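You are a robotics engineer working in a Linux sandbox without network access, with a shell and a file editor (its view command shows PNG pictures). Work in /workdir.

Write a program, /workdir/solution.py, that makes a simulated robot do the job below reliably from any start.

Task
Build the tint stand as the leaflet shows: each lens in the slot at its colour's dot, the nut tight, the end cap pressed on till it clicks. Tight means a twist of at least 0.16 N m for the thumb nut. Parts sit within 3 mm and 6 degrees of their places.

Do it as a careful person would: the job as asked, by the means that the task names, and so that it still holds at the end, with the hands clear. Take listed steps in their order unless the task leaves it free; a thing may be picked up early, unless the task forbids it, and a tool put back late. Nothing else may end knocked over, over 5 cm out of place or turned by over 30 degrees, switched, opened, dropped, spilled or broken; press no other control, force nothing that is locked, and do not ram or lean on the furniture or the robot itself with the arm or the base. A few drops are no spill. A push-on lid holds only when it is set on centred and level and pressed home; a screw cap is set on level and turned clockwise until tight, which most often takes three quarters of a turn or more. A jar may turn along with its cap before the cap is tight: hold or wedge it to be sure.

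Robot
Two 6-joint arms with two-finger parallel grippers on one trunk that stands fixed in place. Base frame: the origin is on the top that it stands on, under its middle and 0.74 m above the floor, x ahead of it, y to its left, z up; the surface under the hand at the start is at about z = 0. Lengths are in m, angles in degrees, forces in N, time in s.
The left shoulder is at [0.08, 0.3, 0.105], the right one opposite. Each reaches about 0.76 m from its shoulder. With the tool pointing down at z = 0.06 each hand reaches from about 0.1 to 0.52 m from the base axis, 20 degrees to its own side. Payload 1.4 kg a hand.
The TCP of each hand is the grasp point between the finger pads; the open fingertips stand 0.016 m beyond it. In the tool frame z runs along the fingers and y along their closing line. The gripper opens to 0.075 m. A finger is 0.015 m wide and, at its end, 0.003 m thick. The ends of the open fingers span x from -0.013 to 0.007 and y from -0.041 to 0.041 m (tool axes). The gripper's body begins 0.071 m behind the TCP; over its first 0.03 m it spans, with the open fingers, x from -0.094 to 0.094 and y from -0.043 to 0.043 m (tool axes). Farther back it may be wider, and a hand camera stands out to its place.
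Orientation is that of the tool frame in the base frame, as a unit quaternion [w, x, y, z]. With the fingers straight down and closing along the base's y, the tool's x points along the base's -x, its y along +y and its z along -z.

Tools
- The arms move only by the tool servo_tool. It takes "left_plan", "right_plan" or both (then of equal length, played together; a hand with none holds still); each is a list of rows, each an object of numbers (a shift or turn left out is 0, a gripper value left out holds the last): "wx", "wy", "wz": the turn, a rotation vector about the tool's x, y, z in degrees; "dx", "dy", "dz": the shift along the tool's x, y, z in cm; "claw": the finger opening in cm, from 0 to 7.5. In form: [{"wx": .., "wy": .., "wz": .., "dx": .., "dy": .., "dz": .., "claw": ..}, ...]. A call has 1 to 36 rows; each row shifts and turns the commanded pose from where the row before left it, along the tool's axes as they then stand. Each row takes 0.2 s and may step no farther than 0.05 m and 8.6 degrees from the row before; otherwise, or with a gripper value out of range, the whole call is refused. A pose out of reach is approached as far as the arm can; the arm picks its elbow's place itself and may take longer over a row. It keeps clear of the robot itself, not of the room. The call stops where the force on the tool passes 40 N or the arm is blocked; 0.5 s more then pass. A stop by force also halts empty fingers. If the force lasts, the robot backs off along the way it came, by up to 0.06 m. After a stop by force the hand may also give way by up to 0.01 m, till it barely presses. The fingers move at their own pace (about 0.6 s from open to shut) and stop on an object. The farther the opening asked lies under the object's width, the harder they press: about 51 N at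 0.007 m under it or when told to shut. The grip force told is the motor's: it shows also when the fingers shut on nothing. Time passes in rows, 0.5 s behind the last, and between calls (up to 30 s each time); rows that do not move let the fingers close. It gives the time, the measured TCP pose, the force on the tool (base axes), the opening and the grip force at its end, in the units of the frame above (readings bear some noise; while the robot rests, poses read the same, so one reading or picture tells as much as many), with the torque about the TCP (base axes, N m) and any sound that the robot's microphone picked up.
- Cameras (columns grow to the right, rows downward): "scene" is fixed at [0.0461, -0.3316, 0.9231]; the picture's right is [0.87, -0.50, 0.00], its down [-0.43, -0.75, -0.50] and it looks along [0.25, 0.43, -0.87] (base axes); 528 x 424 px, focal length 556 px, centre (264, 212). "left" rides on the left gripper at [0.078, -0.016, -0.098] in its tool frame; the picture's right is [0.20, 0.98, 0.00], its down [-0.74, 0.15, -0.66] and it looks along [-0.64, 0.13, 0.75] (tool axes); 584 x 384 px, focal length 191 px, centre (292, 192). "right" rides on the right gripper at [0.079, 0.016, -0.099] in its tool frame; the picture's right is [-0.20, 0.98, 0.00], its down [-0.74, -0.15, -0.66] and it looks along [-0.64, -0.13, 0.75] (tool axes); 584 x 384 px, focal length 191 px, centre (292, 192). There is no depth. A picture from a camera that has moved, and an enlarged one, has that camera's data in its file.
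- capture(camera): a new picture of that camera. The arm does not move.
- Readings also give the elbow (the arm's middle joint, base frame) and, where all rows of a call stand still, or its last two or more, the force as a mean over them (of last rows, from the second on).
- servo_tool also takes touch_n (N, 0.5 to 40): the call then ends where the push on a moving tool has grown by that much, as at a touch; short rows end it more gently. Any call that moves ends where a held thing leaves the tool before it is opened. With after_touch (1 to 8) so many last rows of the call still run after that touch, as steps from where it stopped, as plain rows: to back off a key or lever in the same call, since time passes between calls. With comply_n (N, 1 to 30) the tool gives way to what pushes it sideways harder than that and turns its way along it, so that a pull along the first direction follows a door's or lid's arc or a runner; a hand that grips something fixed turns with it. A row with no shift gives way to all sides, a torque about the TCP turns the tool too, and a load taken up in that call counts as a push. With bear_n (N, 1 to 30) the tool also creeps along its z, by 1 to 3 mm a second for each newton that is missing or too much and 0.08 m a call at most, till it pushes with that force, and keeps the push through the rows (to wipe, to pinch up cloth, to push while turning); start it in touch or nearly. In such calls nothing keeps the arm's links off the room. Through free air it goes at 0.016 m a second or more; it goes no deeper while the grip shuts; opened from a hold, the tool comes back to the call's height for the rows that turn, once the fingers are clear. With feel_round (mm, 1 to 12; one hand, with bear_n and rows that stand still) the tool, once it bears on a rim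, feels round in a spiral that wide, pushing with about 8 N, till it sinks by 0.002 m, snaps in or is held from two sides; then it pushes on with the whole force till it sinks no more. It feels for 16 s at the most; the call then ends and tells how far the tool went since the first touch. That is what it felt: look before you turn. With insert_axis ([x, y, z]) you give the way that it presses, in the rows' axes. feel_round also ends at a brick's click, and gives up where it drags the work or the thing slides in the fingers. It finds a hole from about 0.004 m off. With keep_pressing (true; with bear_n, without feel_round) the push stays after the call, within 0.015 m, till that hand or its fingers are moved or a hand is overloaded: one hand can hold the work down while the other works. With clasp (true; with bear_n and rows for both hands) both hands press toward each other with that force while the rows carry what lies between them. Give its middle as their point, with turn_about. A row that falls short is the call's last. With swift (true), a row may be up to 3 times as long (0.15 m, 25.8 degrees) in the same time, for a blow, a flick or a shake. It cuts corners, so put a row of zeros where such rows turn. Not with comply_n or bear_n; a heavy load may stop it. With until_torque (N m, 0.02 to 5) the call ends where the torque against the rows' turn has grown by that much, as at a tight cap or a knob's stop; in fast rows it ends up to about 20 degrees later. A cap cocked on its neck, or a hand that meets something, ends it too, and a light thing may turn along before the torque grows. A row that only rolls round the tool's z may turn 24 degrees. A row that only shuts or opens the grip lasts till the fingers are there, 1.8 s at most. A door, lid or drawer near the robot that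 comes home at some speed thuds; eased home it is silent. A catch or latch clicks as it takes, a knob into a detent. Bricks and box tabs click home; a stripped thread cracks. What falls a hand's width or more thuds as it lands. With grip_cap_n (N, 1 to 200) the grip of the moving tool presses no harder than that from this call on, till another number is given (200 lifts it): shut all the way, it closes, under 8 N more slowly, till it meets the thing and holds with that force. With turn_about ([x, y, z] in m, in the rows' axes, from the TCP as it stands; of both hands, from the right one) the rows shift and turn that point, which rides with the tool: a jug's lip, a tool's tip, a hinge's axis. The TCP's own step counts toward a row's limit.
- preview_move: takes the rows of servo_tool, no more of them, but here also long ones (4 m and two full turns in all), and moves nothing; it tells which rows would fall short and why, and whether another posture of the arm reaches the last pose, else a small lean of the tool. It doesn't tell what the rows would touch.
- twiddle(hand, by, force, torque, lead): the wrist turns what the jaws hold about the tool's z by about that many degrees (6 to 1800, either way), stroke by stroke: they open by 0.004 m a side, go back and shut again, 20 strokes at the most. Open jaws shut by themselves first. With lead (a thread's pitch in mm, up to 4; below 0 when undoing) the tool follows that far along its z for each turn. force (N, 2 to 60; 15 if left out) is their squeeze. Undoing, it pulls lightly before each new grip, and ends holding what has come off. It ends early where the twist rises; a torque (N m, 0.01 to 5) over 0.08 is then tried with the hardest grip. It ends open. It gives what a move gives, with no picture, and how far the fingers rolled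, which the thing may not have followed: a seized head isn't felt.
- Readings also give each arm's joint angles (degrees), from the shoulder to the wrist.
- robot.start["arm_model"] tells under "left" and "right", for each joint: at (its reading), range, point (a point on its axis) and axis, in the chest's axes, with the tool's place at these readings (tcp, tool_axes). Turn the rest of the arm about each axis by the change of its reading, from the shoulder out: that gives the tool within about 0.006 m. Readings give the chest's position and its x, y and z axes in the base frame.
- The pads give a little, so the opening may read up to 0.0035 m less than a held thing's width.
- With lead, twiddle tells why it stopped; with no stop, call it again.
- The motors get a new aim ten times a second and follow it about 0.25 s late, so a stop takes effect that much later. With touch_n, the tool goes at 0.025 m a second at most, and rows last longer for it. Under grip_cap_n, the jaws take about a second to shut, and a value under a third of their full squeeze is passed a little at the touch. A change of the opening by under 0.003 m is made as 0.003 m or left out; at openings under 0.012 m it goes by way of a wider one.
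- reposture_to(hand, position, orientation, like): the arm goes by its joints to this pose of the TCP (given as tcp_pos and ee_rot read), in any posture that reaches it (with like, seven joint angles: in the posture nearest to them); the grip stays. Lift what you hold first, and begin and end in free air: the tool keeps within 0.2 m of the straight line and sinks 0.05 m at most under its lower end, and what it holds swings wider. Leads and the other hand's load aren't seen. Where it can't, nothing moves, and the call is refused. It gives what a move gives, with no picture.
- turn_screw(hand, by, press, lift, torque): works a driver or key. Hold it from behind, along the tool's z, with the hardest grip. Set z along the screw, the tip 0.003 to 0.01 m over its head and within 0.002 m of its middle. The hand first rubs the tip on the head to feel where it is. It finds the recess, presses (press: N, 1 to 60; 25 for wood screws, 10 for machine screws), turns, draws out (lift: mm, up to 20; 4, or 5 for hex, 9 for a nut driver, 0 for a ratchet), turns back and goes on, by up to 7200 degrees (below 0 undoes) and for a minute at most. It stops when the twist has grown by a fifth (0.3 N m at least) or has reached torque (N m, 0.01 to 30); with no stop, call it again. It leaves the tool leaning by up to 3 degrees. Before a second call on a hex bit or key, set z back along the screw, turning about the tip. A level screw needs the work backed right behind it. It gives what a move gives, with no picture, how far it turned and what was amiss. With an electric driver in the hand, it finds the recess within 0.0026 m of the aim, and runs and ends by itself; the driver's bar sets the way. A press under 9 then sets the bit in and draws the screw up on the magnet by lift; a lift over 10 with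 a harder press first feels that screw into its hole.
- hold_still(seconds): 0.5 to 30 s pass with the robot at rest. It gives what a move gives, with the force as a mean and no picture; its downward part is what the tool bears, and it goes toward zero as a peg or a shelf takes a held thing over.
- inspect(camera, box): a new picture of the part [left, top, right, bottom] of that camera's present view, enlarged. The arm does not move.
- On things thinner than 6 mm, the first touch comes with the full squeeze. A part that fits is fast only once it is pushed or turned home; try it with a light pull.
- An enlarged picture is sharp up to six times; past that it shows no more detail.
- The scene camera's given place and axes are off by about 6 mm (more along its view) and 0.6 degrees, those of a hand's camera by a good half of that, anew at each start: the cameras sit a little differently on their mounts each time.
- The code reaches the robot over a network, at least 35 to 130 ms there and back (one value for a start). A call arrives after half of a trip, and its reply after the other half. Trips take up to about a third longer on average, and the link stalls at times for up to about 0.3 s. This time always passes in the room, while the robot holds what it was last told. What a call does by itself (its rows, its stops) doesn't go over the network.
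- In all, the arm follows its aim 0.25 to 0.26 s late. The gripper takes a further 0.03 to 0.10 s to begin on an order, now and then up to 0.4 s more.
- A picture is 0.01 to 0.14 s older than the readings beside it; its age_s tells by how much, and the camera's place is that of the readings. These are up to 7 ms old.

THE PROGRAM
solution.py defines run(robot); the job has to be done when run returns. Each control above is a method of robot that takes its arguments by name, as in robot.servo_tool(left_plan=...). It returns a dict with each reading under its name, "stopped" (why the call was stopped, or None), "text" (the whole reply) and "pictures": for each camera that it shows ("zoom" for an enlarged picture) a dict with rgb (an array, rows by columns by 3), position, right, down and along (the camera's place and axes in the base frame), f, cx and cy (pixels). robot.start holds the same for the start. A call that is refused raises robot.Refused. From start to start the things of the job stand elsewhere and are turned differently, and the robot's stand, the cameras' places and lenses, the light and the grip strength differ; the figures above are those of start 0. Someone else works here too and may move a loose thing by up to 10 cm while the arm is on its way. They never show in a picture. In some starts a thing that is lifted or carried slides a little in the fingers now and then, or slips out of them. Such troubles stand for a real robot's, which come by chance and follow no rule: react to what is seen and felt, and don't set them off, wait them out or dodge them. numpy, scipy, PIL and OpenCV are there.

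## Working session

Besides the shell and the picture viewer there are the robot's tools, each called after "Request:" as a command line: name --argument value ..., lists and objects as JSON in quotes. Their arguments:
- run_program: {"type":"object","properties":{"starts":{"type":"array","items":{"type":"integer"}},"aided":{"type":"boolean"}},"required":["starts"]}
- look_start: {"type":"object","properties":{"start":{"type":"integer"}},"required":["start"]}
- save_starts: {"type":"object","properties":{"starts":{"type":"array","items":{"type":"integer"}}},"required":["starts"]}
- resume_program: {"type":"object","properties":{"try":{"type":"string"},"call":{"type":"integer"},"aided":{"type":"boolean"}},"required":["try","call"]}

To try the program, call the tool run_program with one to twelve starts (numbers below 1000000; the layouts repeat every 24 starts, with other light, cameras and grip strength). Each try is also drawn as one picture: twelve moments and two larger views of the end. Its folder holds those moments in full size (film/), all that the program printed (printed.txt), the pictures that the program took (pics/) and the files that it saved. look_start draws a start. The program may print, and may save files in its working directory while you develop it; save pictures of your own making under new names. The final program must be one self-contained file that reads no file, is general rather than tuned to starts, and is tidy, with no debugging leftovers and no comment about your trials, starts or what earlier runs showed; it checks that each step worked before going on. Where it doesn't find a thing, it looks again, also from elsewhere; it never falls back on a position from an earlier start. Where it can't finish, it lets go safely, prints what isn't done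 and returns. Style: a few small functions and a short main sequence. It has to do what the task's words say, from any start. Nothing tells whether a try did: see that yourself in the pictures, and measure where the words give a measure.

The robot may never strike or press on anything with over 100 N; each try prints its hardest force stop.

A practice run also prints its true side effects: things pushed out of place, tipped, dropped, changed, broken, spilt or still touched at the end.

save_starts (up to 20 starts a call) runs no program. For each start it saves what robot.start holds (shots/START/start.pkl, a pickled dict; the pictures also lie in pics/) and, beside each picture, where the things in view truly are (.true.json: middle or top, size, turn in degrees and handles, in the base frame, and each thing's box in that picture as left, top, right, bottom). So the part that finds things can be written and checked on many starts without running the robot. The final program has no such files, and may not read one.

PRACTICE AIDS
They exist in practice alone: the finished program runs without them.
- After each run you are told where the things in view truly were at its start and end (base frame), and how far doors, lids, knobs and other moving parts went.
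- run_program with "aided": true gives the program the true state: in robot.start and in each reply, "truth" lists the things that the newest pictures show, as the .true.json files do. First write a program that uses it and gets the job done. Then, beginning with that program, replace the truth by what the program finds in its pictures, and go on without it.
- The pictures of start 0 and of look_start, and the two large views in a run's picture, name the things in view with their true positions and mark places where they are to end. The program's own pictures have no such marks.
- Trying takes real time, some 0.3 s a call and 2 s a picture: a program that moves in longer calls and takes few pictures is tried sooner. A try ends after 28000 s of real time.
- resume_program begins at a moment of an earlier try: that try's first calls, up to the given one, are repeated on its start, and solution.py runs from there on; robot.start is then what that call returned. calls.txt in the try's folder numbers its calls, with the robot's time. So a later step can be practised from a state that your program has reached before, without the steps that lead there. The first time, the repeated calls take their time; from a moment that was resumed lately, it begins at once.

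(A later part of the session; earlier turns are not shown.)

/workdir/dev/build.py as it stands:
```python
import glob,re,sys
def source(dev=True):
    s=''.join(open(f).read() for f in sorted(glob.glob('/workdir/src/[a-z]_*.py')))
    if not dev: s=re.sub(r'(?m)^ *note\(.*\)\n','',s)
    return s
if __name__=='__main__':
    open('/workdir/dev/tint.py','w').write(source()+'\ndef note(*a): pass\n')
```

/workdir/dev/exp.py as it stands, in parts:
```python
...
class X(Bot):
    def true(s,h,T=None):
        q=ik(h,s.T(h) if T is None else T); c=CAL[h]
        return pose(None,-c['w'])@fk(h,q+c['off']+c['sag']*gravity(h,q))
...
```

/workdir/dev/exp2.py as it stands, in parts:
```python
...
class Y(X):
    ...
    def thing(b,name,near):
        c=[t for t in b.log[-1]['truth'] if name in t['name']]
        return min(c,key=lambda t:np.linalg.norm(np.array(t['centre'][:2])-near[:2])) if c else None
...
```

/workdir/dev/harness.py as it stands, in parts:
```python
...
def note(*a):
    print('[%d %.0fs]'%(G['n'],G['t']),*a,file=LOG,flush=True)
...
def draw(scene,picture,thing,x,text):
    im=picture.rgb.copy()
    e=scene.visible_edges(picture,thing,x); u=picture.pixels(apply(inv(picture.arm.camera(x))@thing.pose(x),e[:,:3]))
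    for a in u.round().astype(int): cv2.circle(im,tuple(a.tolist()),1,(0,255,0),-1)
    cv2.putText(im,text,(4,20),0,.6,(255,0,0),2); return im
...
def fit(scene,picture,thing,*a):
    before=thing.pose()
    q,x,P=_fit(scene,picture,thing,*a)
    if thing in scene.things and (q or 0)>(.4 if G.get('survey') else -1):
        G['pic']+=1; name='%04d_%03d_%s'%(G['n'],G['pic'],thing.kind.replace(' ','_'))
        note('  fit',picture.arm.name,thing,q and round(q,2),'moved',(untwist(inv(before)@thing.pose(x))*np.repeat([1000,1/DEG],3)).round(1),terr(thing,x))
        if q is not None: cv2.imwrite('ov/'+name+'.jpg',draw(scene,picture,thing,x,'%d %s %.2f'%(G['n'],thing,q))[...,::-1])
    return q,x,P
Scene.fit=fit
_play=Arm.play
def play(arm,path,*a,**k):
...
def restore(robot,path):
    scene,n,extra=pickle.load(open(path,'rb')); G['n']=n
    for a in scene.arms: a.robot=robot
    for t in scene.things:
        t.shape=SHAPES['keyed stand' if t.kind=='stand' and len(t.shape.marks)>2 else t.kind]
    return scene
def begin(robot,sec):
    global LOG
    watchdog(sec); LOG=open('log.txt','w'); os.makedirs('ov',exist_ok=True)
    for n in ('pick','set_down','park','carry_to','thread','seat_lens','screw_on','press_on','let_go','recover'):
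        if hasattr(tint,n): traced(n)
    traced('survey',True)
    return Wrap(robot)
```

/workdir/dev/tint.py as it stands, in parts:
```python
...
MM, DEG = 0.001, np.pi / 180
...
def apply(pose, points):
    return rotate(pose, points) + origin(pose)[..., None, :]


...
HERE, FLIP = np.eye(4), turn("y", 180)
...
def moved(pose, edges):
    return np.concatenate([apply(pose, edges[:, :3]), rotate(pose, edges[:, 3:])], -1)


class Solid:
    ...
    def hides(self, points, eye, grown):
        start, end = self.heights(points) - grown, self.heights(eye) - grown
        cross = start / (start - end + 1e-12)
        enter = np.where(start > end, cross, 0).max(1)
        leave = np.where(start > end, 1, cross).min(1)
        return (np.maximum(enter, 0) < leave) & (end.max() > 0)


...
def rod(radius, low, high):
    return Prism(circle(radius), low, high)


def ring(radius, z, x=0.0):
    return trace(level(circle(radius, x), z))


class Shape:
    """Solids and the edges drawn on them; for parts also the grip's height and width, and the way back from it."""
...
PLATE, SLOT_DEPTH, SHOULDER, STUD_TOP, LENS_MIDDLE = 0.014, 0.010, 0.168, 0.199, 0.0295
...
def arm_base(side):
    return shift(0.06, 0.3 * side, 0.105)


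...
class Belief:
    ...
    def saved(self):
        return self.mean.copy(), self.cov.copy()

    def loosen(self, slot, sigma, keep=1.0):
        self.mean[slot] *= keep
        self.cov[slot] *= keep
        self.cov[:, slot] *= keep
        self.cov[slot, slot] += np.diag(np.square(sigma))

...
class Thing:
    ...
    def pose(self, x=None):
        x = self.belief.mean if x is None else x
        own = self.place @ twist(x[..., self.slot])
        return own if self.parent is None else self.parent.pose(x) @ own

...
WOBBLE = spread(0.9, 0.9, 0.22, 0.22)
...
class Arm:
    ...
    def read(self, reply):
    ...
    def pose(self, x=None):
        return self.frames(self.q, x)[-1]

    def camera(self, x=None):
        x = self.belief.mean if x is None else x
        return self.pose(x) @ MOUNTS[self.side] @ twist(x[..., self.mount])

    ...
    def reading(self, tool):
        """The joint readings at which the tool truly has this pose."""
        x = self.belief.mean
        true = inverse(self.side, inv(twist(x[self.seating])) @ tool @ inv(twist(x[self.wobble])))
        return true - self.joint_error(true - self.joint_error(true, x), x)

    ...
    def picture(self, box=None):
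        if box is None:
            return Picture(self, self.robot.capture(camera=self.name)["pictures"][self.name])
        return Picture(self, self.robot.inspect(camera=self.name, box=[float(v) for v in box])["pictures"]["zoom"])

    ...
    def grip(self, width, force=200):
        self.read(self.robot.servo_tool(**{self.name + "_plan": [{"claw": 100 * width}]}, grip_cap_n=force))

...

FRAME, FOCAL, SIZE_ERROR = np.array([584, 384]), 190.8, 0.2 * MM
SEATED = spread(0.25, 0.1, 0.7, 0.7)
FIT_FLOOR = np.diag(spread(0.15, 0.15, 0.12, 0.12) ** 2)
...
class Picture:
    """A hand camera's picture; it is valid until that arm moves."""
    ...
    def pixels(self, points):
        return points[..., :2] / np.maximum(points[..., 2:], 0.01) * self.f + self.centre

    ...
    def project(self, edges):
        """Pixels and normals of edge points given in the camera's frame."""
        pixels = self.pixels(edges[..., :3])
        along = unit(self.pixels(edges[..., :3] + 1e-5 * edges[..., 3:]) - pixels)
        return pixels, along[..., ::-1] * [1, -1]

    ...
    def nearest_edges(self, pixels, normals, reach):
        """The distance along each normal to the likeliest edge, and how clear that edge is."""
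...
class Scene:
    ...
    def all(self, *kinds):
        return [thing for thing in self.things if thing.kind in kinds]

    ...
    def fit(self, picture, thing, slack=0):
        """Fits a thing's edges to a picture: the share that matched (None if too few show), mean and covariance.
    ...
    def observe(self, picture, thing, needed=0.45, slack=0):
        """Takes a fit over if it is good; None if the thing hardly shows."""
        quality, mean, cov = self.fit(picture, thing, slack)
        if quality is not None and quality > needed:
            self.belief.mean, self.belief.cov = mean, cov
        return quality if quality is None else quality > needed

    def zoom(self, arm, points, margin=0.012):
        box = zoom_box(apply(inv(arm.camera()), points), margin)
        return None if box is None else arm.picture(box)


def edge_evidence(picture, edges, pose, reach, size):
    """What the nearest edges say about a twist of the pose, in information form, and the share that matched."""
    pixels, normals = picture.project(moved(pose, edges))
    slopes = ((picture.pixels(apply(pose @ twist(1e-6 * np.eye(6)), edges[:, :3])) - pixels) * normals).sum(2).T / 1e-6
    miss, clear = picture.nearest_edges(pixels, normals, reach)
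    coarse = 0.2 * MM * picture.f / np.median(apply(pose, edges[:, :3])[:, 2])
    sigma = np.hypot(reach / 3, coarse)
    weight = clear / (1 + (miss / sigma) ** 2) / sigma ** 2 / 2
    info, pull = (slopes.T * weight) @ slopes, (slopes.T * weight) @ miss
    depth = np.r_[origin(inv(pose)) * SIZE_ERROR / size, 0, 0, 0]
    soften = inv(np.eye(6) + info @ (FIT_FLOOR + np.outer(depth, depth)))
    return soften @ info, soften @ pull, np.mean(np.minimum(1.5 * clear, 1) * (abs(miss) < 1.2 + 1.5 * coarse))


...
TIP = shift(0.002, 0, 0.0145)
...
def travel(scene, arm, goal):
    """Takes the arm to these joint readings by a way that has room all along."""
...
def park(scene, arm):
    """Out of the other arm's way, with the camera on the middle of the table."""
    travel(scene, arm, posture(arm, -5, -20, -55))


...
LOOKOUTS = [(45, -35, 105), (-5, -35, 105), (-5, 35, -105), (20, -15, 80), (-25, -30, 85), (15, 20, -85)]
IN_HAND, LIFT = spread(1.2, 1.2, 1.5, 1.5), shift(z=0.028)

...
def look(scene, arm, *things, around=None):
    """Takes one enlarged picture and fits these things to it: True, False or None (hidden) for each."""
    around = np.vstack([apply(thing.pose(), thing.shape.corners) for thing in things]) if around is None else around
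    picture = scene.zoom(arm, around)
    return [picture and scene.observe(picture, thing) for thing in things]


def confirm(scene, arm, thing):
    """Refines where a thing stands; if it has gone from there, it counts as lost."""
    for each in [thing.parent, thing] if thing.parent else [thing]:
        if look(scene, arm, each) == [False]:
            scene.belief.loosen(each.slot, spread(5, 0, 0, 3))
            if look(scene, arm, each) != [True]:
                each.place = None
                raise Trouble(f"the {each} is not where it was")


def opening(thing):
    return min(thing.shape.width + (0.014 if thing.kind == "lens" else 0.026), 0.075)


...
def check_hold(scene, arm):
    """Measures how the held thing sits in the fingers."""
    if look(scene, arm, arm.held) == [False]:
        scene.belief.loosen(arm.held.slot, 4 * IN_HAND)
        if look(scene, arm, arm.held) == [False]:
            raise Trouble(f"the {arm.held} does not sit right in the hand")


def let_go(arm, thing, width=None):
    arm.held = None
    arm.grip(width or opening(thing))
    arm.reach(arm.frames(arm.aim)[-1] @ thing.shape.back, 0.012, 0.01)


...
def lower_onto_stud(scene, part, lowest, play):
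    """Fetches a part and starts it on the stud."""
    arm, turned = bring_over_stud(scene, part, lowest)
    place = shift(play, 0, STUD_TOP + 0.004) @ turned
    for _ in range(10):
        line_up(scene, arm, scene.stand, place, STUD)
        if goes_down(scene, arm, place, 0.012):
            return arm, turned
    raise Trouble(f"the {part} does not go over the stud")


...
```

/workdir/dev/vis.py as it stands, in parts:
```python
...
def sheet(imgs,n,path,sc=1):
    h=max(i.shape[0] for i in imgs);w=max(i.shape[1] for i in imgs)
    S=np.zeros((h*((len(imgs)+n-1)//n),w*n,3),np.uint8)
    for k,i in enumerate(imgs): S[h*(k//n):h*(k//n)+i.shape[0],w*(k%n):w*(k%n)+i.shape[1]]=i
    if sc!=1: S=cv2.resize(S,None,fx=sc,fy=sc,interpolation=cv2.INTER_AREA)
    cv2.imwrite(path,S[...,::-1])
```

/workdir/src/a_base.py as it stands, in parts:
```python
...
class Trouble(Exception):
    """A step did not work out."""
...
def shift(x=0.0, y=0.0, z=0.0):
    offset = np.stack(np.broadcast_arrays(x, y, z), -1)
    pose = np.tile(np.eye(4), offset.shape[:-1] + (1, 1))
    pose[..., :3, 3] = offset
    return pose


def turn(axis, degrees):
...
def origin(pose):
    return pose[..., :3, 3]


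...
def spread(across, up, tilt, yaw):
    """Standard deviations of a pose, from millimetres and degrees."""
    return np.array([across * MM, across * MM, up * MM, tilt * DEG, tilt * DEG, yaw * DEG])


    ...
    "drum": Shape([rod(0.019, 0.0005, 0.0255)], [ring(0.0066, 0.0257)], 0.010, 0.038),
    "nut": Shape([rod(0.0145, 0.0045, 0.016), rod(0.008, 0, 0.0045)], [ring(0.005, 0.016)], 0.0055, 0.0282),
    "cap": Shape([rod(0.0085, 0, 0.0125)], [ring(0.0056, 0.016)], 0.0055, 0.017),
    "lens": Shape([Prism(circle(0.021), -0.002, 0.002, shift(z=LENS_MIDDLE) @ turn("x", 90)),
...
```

View /tmp/s.png

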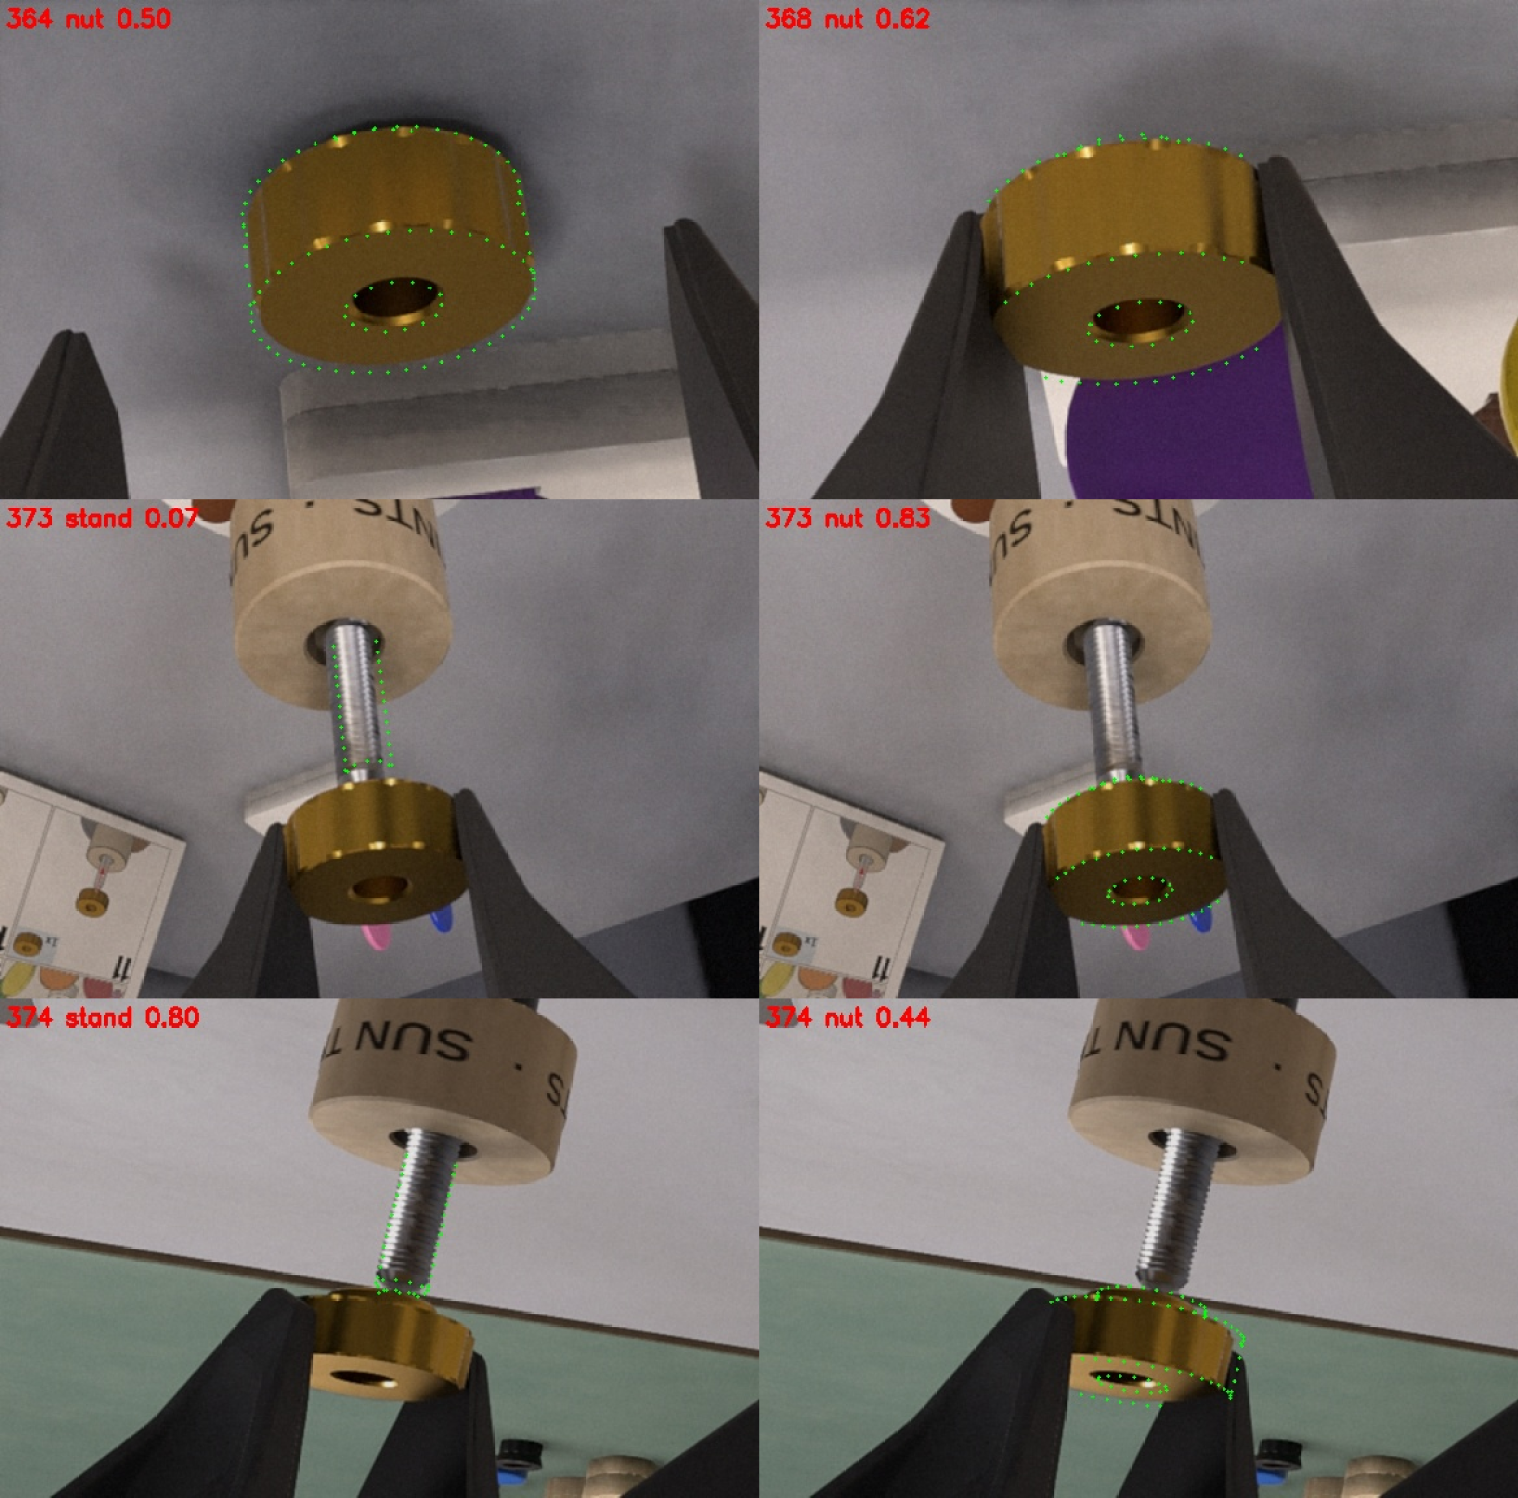

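```bash
cd /workdir && ls runs/042_start11/pics | head -20; cat runs/042_start11/pics/$(ls runs/042_start11/pics | grep json | head -3 | tail -1); head -c 1500 runs/042_start11/calls.txt; python3 - <<'E'
import json,glob
for f in glob.glob('/workdir/shots/11/pics/*true.json'):
    for t in json.load(open(f)) if isinstance(json.load(open(f)),list) else json.load(open(f))['things']:
        if any(k in t['name'] for k in ('nut','cap','drum','spacer','collar')): print(t)
E
```

```text
411_zoom.json
411_zoom.png
413_zoom.json
413_zoom.png
417_zoom.json
417_zoom.png
419_zoom.json
419_zoom.png
420_zoom.json
420_zoom.png
423_zoom.json
423_zoom.png
424_zoom.json
424_zoom.png
428_zoom.json
428_zoom.png
429_zoom.json
429_zoom.png
435_zoom.json
435_zoom.png
{"position": [0.2219, -0.3732, 0.0972], "right": [0.0284, 0.996, 0.0844], "down": [0.358, -0.089, 0.9295], "along": [0.9333, 0.0038, -0.3591], "f": 1115.0, "cx": 266.6, "cy": 315.6, "age_s": 0.032}1 2.8 s servo_tool
2 9.2 s servo_tool
3 10.0 s servo_tool
4 10.1 s inspect
5 11.4 s servo_tool
6 11.5 s inspect
7 14.4 s servo_tool
8 20.8 s servo_tool
9 21.6 s servo_tool
10 21.7 s inspect
11 23.0 s servo_tool
12 23.1 s inspect
13 24.2 s servo_tool
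14 32.1 s servo_tool
15 37.5 s servo_tool
16 37.6 s capture
17 38.4 s inspect
18 39.0 s inspect
19 39.5 s inspect
20 41.4 s inspect
21 42.7 s inspect
22 43.2 s inspect
23 43.8 s inspect
24 44.4 s inspect
25 45.4 s inspect
26 46.6 s inspect
27 48.2 s servo_tool
28 51.8 s servo_tool
29 51.9 s capture
30 52.0 s inspect
31 52.4 s inspect
32 52.9 s inspect
33 53.4 s inspect
34 53.8 s inspect
35 54.3 s inspect
36 54.8 s inspect
37 55.2 s inspect
38 55.8 s inspect
39 56.6 s inspect
40 57.4 s inspect
41 58.9 s servo_tool
42 66.7 s servo_tool
43 70.5 s servo_tool
44 70.5 s capture
45 70.7 s inspect
46 71.4 s inspect
47 72.1 s inspect
48 72.6 s inspect
49 73.1 s inspect
50 73.8 s inspect
51 77.9 s servo_tool
52 78.9 s servo_tool
53 86.7 s servo_tool
54 92.1 s servo_tool
55 92.2 s capture
56 92.6 s inspect
57 93.5 s inspect
58 94.6 s inspect
59 95.3 s inspect
60 96.0 s inspect
61 97.5 s servo_tool
62 101.1 s servo_tool
63 101.2 s capture
64 101.3 s inspect
65 102.0 s inspect
66 102.6 s inspect
67 103.8 s servo_tool
68 111.7 s servo_tool
69 115.5 s servo_tool
70 115.5 s capture
71 115.7 s inspect
72 116.1 s inspect
73 119.7 s servo_tool
74 120.5 s servo_tool
75 128.3 s servo_tool
76 131.6 s servo_tool
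77 131.6 s capture
78 131.8 s inspect
79 {'name': 'foot collar', 'centre': [0.562, -0.278, 0.007], 'size': [0.04, 0.04, 0.014], 'yaw': 144.0, 'tilt': 0, 'foot_top_z': [0.0, 0.014], 'box': [361, 74, 379, 92]}
{'name': 'foot collar', 'centre': [0.562, -0.278, 0.007], 'size': [0.04, 0.04, 0.014], 'yaw': 144.0, 'tilt': 0, 'foot_top_z': [0.0, 0.014], 'box': [312, 197, 337, 219]}
{'name': 'foot collar', 'centre': [0.562, -0.278, 0.007], 'size': [0.04, 0.04, 0.014], 'yaw': 144.0, 'tilt': 0, 'foot_top_z': [0.0, 0.014]}
```

```bash
cd /workdir && python3 - <<'E'
def sub(p,a,b,n=1):
    s=open(p).read(); assert a in s,(p,a); open(p,'w').write(s.replace(a,b) if n==0 else s.replace(a,b,n))
sub('dev/harness.py',"""        if q is not None: cv2.imwrite('ov/'+name+'.jpg',draw(scene,picture,thing,x,'%d %s %.2f'%(G['n'],thing,q))[...,::-1])
""","""        if q is not None:
            cv2.imwrite('ov/'+name+'.jpg',draw(scene,picture,thing,x,'%d %s %.2f'%(G['n'],thing,q))[...,::-1])
            if G.get('raw'): pickle.dump(dict(rgb=picture.rgb,f=picture.f,c=picture.centre,cam=picture.arm.camera(x),pose=thing.pose(x),kind=thing.kind),open('ov/'+name+'.pkl','wb'))
""")
E
cat > solution.py <<'E'
import sys; sys.path.insert(0,'/workdir/dev')
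from harness import *
def run(robot):
    robot=begin(robot,1500); G['raw']=1
    scene=restore(robot,'/workdir/runs/033_start11/ck_357.pkl')
    for a in scene.arms: tint.park(scene,a)
    for part in scene.all('nut','cap'):
        arm=scene.arms[int(origin(part.pose())[1]<0)]; arm.grip(.075)
        x,y,_=-origin(inv(part.pose())@arm_base(arm.side)); az=np.degrees(np.arctan2(y,x))
        for a,lean in ((0,28),(40,40),(-40,10),(0,52)):
            T=part.pose()@shift(z=.01)@turn('z',az+a)@turn('y',-lean)@FLIP@inv(TIP)@shift(z=-.045)
            try: travel(scene,arm,arm.reading(T))
            except Trouble as e: note(e); continue
            look(scene,arm,part)
        tint.park(scene,arm)
E
```

```text
(no output)
```

Request:
resume_program --try "033_start11" --call 357

```text
start 11: the program ran to its end; ended at 688 s after 22 calls; force stops 0; side effects: none; picture: runs/043_start11/film.png
truly, at the start (base frame, m): spindle base middle [0.198, -0.064, 0.1], turned 13.0 degrees; foot collar middle [0.562, -0.278, 0.007], turned 144.0 degrees; sample lens middle [0.447, -0.359, 0.031], turned -90.0 degrees; sample lens middle [0.422, 0.254, 0.031], turned -103.0 degrees; sample lens middle [0.399, -0.301, 0.031], turned -90.0 degrees; sample lens middle [0.482, 0.299, 0.031], turned -103.0 degrees; sample lens middle [0.447, -0.243, 0.031], turned -90.0 degrees; sample lens middle [0.449, 0.367, 0.031], turned -103.0 degrees; sample lens middle [0.399, -0.359, 0.031], turned -90.0 degrees; sample lens middle [0.496, 0.356, 0.031], turned -103.0 degrees; large tier middle [0.216, 0.155, 0.015], turned -27.0 degrees; sample lens middle [0.399, -0.243, 0.031], turned -90.0 degrees; sample lens middle [0.436, 0.31, 0.031], turned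 -103.0 degrees; sample lens middle [0.469, 0.243, 0.031], turned -103.0 degrees; sample lens middle [0.447, -0.301, 0.031], turned -90.0 degrees; small tier middle [0.23, -0.33, 0.015], turned -124.0 degrees
truly, at the end (base frame, m): spindle base middle [0.223, 0.005, 0.1], turned 13.0 degrees; sample lens middle [0.447, -0.359, 0.031], turned -90.0 degrees; sample lens middle [0.422, 0.254, 0.031], turned -103.0 degrees; sample lens middle [0.399, -0.301, 0.031], turned -90.0 degrees; sample lens middle [0.482, 0.299, 0.031], turned -103.0 degrees; sample lens middle [0.447, -0.243, 0.031], turned -90.0 degrees; sample lens middle [0.399, -0.359, 0.031], turned -90.0 degrees; sample lens middle [0.496, 0.356, 0.031], turned -103.0 degrees; large tier middle [0.224, 0.005, 0.043], turned 14.0 degrees; sample lens middle [0.399, -0.243, 0.031], turned -90.0 degrees; sample lens middle [0.469, 0.243, 0.031], turned -103.0 degrees; sample lens middle [0.447, -0.301, 0.031], turned -90.0 degrees; small tier middle [0.223, 0.005, 0.101], turned 9.0 degrees; tier spacer middle [0.224, 0.005, 0.13], turned -142.0 degrees; name drum middle [0.224, 0.005, 0.157], turned -16.0 degrees; thumb nut middle [0.342, -0.368, 0.008], turned -9.0 degrees
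```

```bash
cd /workdir/runs/043_start11; cat log.txt; python3 -c "
import sys; sys.path.insert(0,'/workdir/dev')
import vis,glob,cv2
f=sorted(glob.glob('ov/*jpg'))
vis.sheet([cv2.imread(x)[...,::-1] for x in f],3,'/tmp/s.png',1)"
```

```text
[357 0s] park left
[358 635s] park right
[362 645s]   fit right nut 0.51 moved [-0.3 -0.2 -0.  -0.  -0.  -0. ] 
[364 649s]   fit right nut 0.49 moved [-0.  0. -0. -0. -0. -0.] 
[366 654s]   fit right nut 0.59 moved [ 0.   0.1 -0.  -0.  -0.   0. ] 
[368 658s]   fit right nut 0.45 moved [ 0.1  0.1 -0.1 -0.  -0.  -0. ] 
[368 658s] park right
[372 669s]   fit right cap 0.81 moved [-0.1 -0.  -0.  -0.  -0.   0. ] 
[374 673s]   fit right cap 0.79 moved [-0.  0. -0. -0.  0.  0.] 
[376 679s]   fit right cap 0.87 moved [ 0.  0. -0. -0. -0.  0.] 
[378 684s]   fit right cap 0.77 moved [ 0.  0. -0. -0.  0.  0.] 
[378 684s] park right
```

View /tmp/s.png

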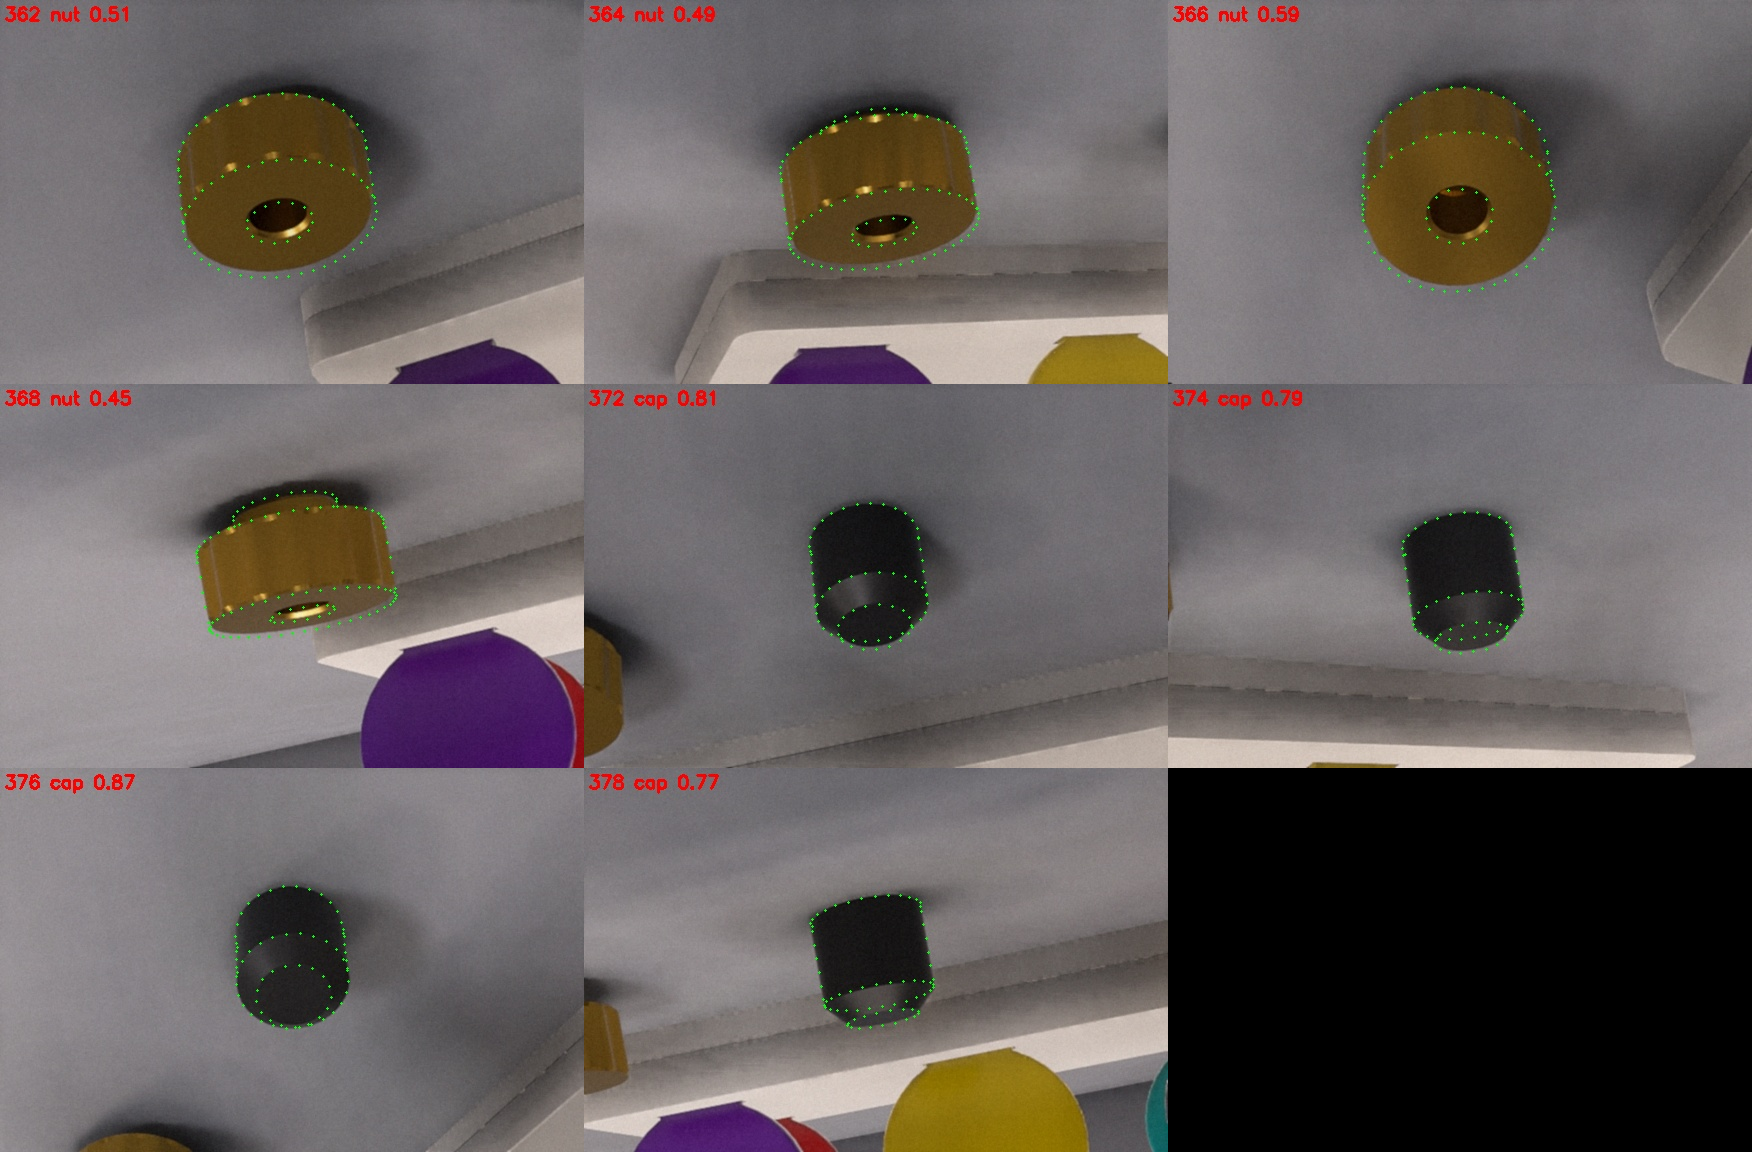

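```bash
cd /workdir && cat > dev/dims2.py <<'E'
import sys,glob,pickle; sys.path.insert(0,'/workdir/dev')
from tint import *
from scipy.optimize import least_squares
np.set_printoptions(precision=2,suppress=True)
kind=sys.argv[2]
D=[pickle.load(open(f,'rb')) for f in sorted(glob.glob(f'runs/{sys.argv[1]}/ov/*{kind}.pkl'))]
P=[Picture(None,dict(f=d['f'],cx=d['c'][0]+.5,cy=d['c'][1]+.5,rgb=d['rgb'])) for d in D]
mk={'nut':(lambda p:Shape([rod(p[0],p[1],p[2]),rod(p[3],0,p[1])],[ring(p[4],p[2])]),[14.1,4.5,15.5,8,4.8]),
 'cap':(lambda p:Shape([rod(p[0],0,p[1])],[ring(p[2],p[3])]),[8.5,12.5,5.6,16])}[kind]
n=len(mk[1]); x=np.r_[mk[1],np.zeros(2*len(D))]
def edges(x,k):
    T=inv(D[k]['cam'])@D[k]['pose']@shift(x[n+2*k]*MM,x[n+2*k+1]*MM); s=mk[0](x[:n]*MM); eye=origin(inv(T))[None]
    return s,T,eye
for reach in (8,6,4,3,3):
    rows=[];rhs=[]
    for k,pic in enumerate(P):
        s,T,eye=edges(x,k); e=s.edges(eye); vis=np.ones(len(e),bool)
        for so in s.solids: vis&=~so.hides(e[:,:3],eye,-.3*MM)
        px,nr=pic.project(moved(T,e)); miss,clear=pic.nearest_edges(px,nr,reach)
        J=[]
        for j in range(len(x)):
            y=x.copy(); y[j]+=1e-4; s2,T2,_=edges(y,k); e2=s2.edges(eye)
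            J.append(((pic.pixels(apply(T2,e2[:,:3]))-px)*nr).sum(1)/1e-4 if len(e2)==len(e) else 0*miss)
        w=np.sqrt(vis*clear/(1+(miss/1.5)**2)); rows.append(np.array(J).T*w[:,None]); rhs.append(miss*w)
    A=np.vstack(rows+[np.eye(len(x))*1.]); b=np.concatenate(rhs+[np.zeros(len(x))])
    x=x+np.linalg.lstsq(A,b,rcond=None)[0]; print(x)
E
python3 dev/dims2.py 043_start11 nut;python3 dev/dims2.py 043_start11 cap
```

```text
[14.12  4.26 15.33  7.64  4.88 -0.21  0.01 -0.05  0.05 -0.1   0.13  0.35
 -0.12]
[14.1   4.22 15.3   7.41  4.91 -0.25 -0.01 -0.04  0.08 -0.12  0.14  0.38
 -0.12]
[14.08  4.22 15.31  7.25  4.93 -0.28 -0.03 -0.06  0.09 -0.12  0.14  0.32
 -0.08]
[14.07  4.19 15.3   7.21  4.94 -0.27 -0.04 -0.02  0.11 -0.12  0.13  0.36
 -0.1 ]
[14.06  4.19 15.31  7.15  4.95 -0.28 -0.04 -0.04  0.11 -0.11  0.14  0.32
 -0.09]
[ 8.5  12.63  5.6  15.79 -0.08 -0.   -0.06 -0.01 -0.01  0.03 -0.01 -0.01]
[ 8.49 12.67  5.54 15.74 -0.11 -0.   -0.09 -0.04 -0.04  0.07  0.06 -0.03]
[ 8.49 12.68  5.51 15.72 -0.11 -0.   -0.1  -0.04 -0.04  0.09  0.1  -0.03]
[ 8.49 12.66  5.51 15.72 -0.12  0.   -0.09 -0.03 -0.04  0.09  0.13 -0.04]
[ 8.49 12.66  5.51 15.72 -0.12 -0.   -0.09 -0.03 -0.04  0.09  0.13 -0.03]
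```

```bash
cd /workdir && cat > dev/ed.py <<'E'
def sub(p,a,b,n=1):
    p=p if p.startswith('/') else '/workdir/'+p
    s=open(p).read(); assert a in s,(p,a); open(p,'w').write(s.replace(a,b) if n==0 else s.replace(a,b,n))
def between(p,a,b,new):
    p='/workdir/'+p; s=open(p).read(); i=s.index(a); j=s.index(b,i) if b else len(s); open(p,'w').write(s[:i]+new+s[j:])
A,B,C,D,E,F,G,H,I,J=['src/'+n+'.py' for n in 'a_base b_arm c_move d_see e_find f_plan g_handle h_build i_lens j_main'.split()]
E
python3 - <<'X'
import sys; sys.path.insert(0,'dev')
from ed import *
sub(A,'[rod(0.0145, 0.0045, 0.016), rod(0.008, 0, 0.0045)], [ring(0.005, 0.016)]','[rod(0.01406, 0.0042, 0.0153), rod(0.0075, 0, 0.0042)], [ring(0.0049, 0.0153)]')
sub(A,'[rod(0.0085, 0, 0.0125)], [ring(0.0056, 0.016)]','[rod(0.0085, 0, 0.0127)], [ring(0.0055, 0.0157)]')
sub(D,'FRAME, FOCAL, SIZE_ERROR = np.array([584, 384]), 190.8, 0.2 * MM\nSEATED = spread(0.25, 0.1, 0.7, 0.7)','FRAME, FOCAL = np.array([584, 384]), 190.8\nSEATED, IN_HAND, NUDGED = spread(0.25, 0.1, 0.7, 0.7), spread(1.2, 1.2, 1.5, 1.5), spread(1.5, 0, 0, 1.5)')
sub(D,'origin(inv(pose)) * SIZE_ERROR / size','origin(inv(pose)) * (3 * MM / size) ** 2')
sub(D,'''    def zoom(self''','''    def track(self, picture, thing):
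        """Like observe, but allows for a thing that has slid a little and an arm that has flexed."""
        before, fits = self.belief.saved(), []
        for doubt in 0, 1, 3.5:
            self.belief.loosen(thing.slot, doubt * (IN_HAND if thing.parent else NUDGED))
            self.belief.loosen(picture.arm.wobble, min(doubt, 1) * WOBBLE)
            quality, mean, cov = self.fit(picture, thing)
            self.belief.mean, self.belief.cov = before[0].copy(), before[1].copy()
            if quality is None:
                break
            fits.append((quality - 0.07 * len(fits), mean, cov))
            if fits[-1][0] > 0.7:
                break
        if not fits:
            return None
        quality, mean, cov = max(fits, key=lambda fit: fit[0])
        if quality > 0.45:
            self.belief.mean, self.belief.cov = mean, cov
        return bool(quality > 0.45)

    def zoom(self''')
sub(G,'IN_HAND, LIFT = spread(1.2, 1.2, 1.5, 1.5), shift(z=0.028)','LIFT = shift(z=0.028)')
sub(G,'picture and scene.observe(picture, thing) for','picture and scene.track(picture, thing) for')
between(G,'        if look(scene, arm, each) == [False]:','def opening','''        if look(scene, arm, each) == [False]:
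            each.place = None
            raise Trouble(f"the {each} is not where it was")


''')
between(G,'    if look(scene, arm, arm.held) == [False]:','def let_go','''    if look(scene, arm, arm.held) == [False]:
        raise Trouble(f"the {arm.held} does not sit right in the hand")


''')
sub(H,'''    place = shift(play, 0, STUD_TOP + 0.004) @ turned
    for _ in range(10):
''','''    for attempt in range(10):
        place = shift(*[play, 0] + scene.random.normal(0, 0.1 * MM * attempt, 2), STUD_TOP + 0.004) @ turned
''')
X
python3 dev/build.py; cp runs/042_start11/solution.py solution.py
```

```text
(no output)
```

Request:
resume_program --try "033_start11" --call 357 --aided true

```text
start 11: the program crashed; ended at 773 s after 89 calls; force stops 0; side effects: ts nut is still touched; picture: runs/044_start11/film.png
truly, at the start (base frame, m): spindle base middle [0.198, -0.064, 0.1], turned 13.0 degrees; foot collar middle [0.562, -0.278, 0.007], turned 144.0 degrees; sample lens middle [0.447, -0.359, 0.031], turned -90.0 degrees; sample lens middle [0.422, 0.254, 0.031], turned -103.0 degrees; sample lens middle [0.399, -0.301, 0.031], turned -90.0 degrees; sample lens middle [0.482, 0.299, 0.031], turned -103.0 degrees; sample lens middle [0.447, -0.243, 0.031], turned -90.0 degrees; sample lens middle [0.449, 0.367, 0.031], turned -103.0 degrees; sample lens middle [0.399, -0.359, 0.031], turned -90.0 degrees; sample lens middle [0.496, 0.356, 0.031], turned -103.0 degrees; large tier middle [0.216, 0.155, 0.015], turned -27.0 degrees; sample lens middle [0.399, -0.243, 0.031], turned -90.0 degrees; sample lens middle [0.436, 0.31, 0.031], turned -103.0 degrees; sample lens middle [0.469, 0.243, 0.031], turned -103.0 degrees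; sample lens middle [0.447, -0.301, 0.031], turned -90.0 degrees; small tier middle [0.23, -0.33, 0.015], turned -124.0 degrees
truly, at the end (base frame, m): spindle base middle [0.224, 0.005, 0.1], turned 13.0 degrees; sample lens middle [0.447, -0.359, 0.031], turned -90.0 degrees; sample lens middle [0.422, 0.254, 0.031], turned -103.0 degrees; sample lens middle [0.399, -0.301, 0.031], turned -90.0 degrees; sample lens middle [0.482, 0.299, 0.031], turned -103.0 degrees; sample lens middle [0.447, -0.243, 0.031], turned -90.0 degrees; sample lens middle [0.399, -0.359, 0.031], turned -90.0 degrees; sample lens middle [0.496, 0.356, 0.031], turned -103.0 degrees; large tier middle [0.224, 0.006, 0.043], turned 14.0 degrees; sample lens middle [0.399, -0.243, 0.031], turned -90.0 degrees; sample lens middle [0.469, 0.243, 0.031], turned -103.0 degrees; sample lens middle [0.447, -0.301, 0.031], turned -90.0 degrees; small tier middle [0.224, 0.005, 0.101], turned 9.0 degrees; tier spacer middle [0.224, 0.006, 0.13], turned -142.0 degrees; name drum middle [0.224, 0.005, 0.157], turned -16.0 degrees; thumb nut middle [0.222, 0.0, 0.214], turned 42.0 degrees
Traceback (most recent call last):
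  File "solution.py", line 46, in run
    (lenses if t<450 else top)(robot)
    ~~~~~~~~~~~~~~~~~~~~~~~~~~^^^^^^^
  File "solution.py", line 17, in top
    arm,turned=lower_onto_stud(scene,nut,.17,0)
               ~~~~~~~~~~~~~~~^^^^^^^^^^^^^^^^^
  File "/workdir/dev/tint.py", line 1345, in lower_onto_stud
    raise Trouble(f"the {part} does not go over the stud")
tint.Trouble: the nut does not go over the stud
```

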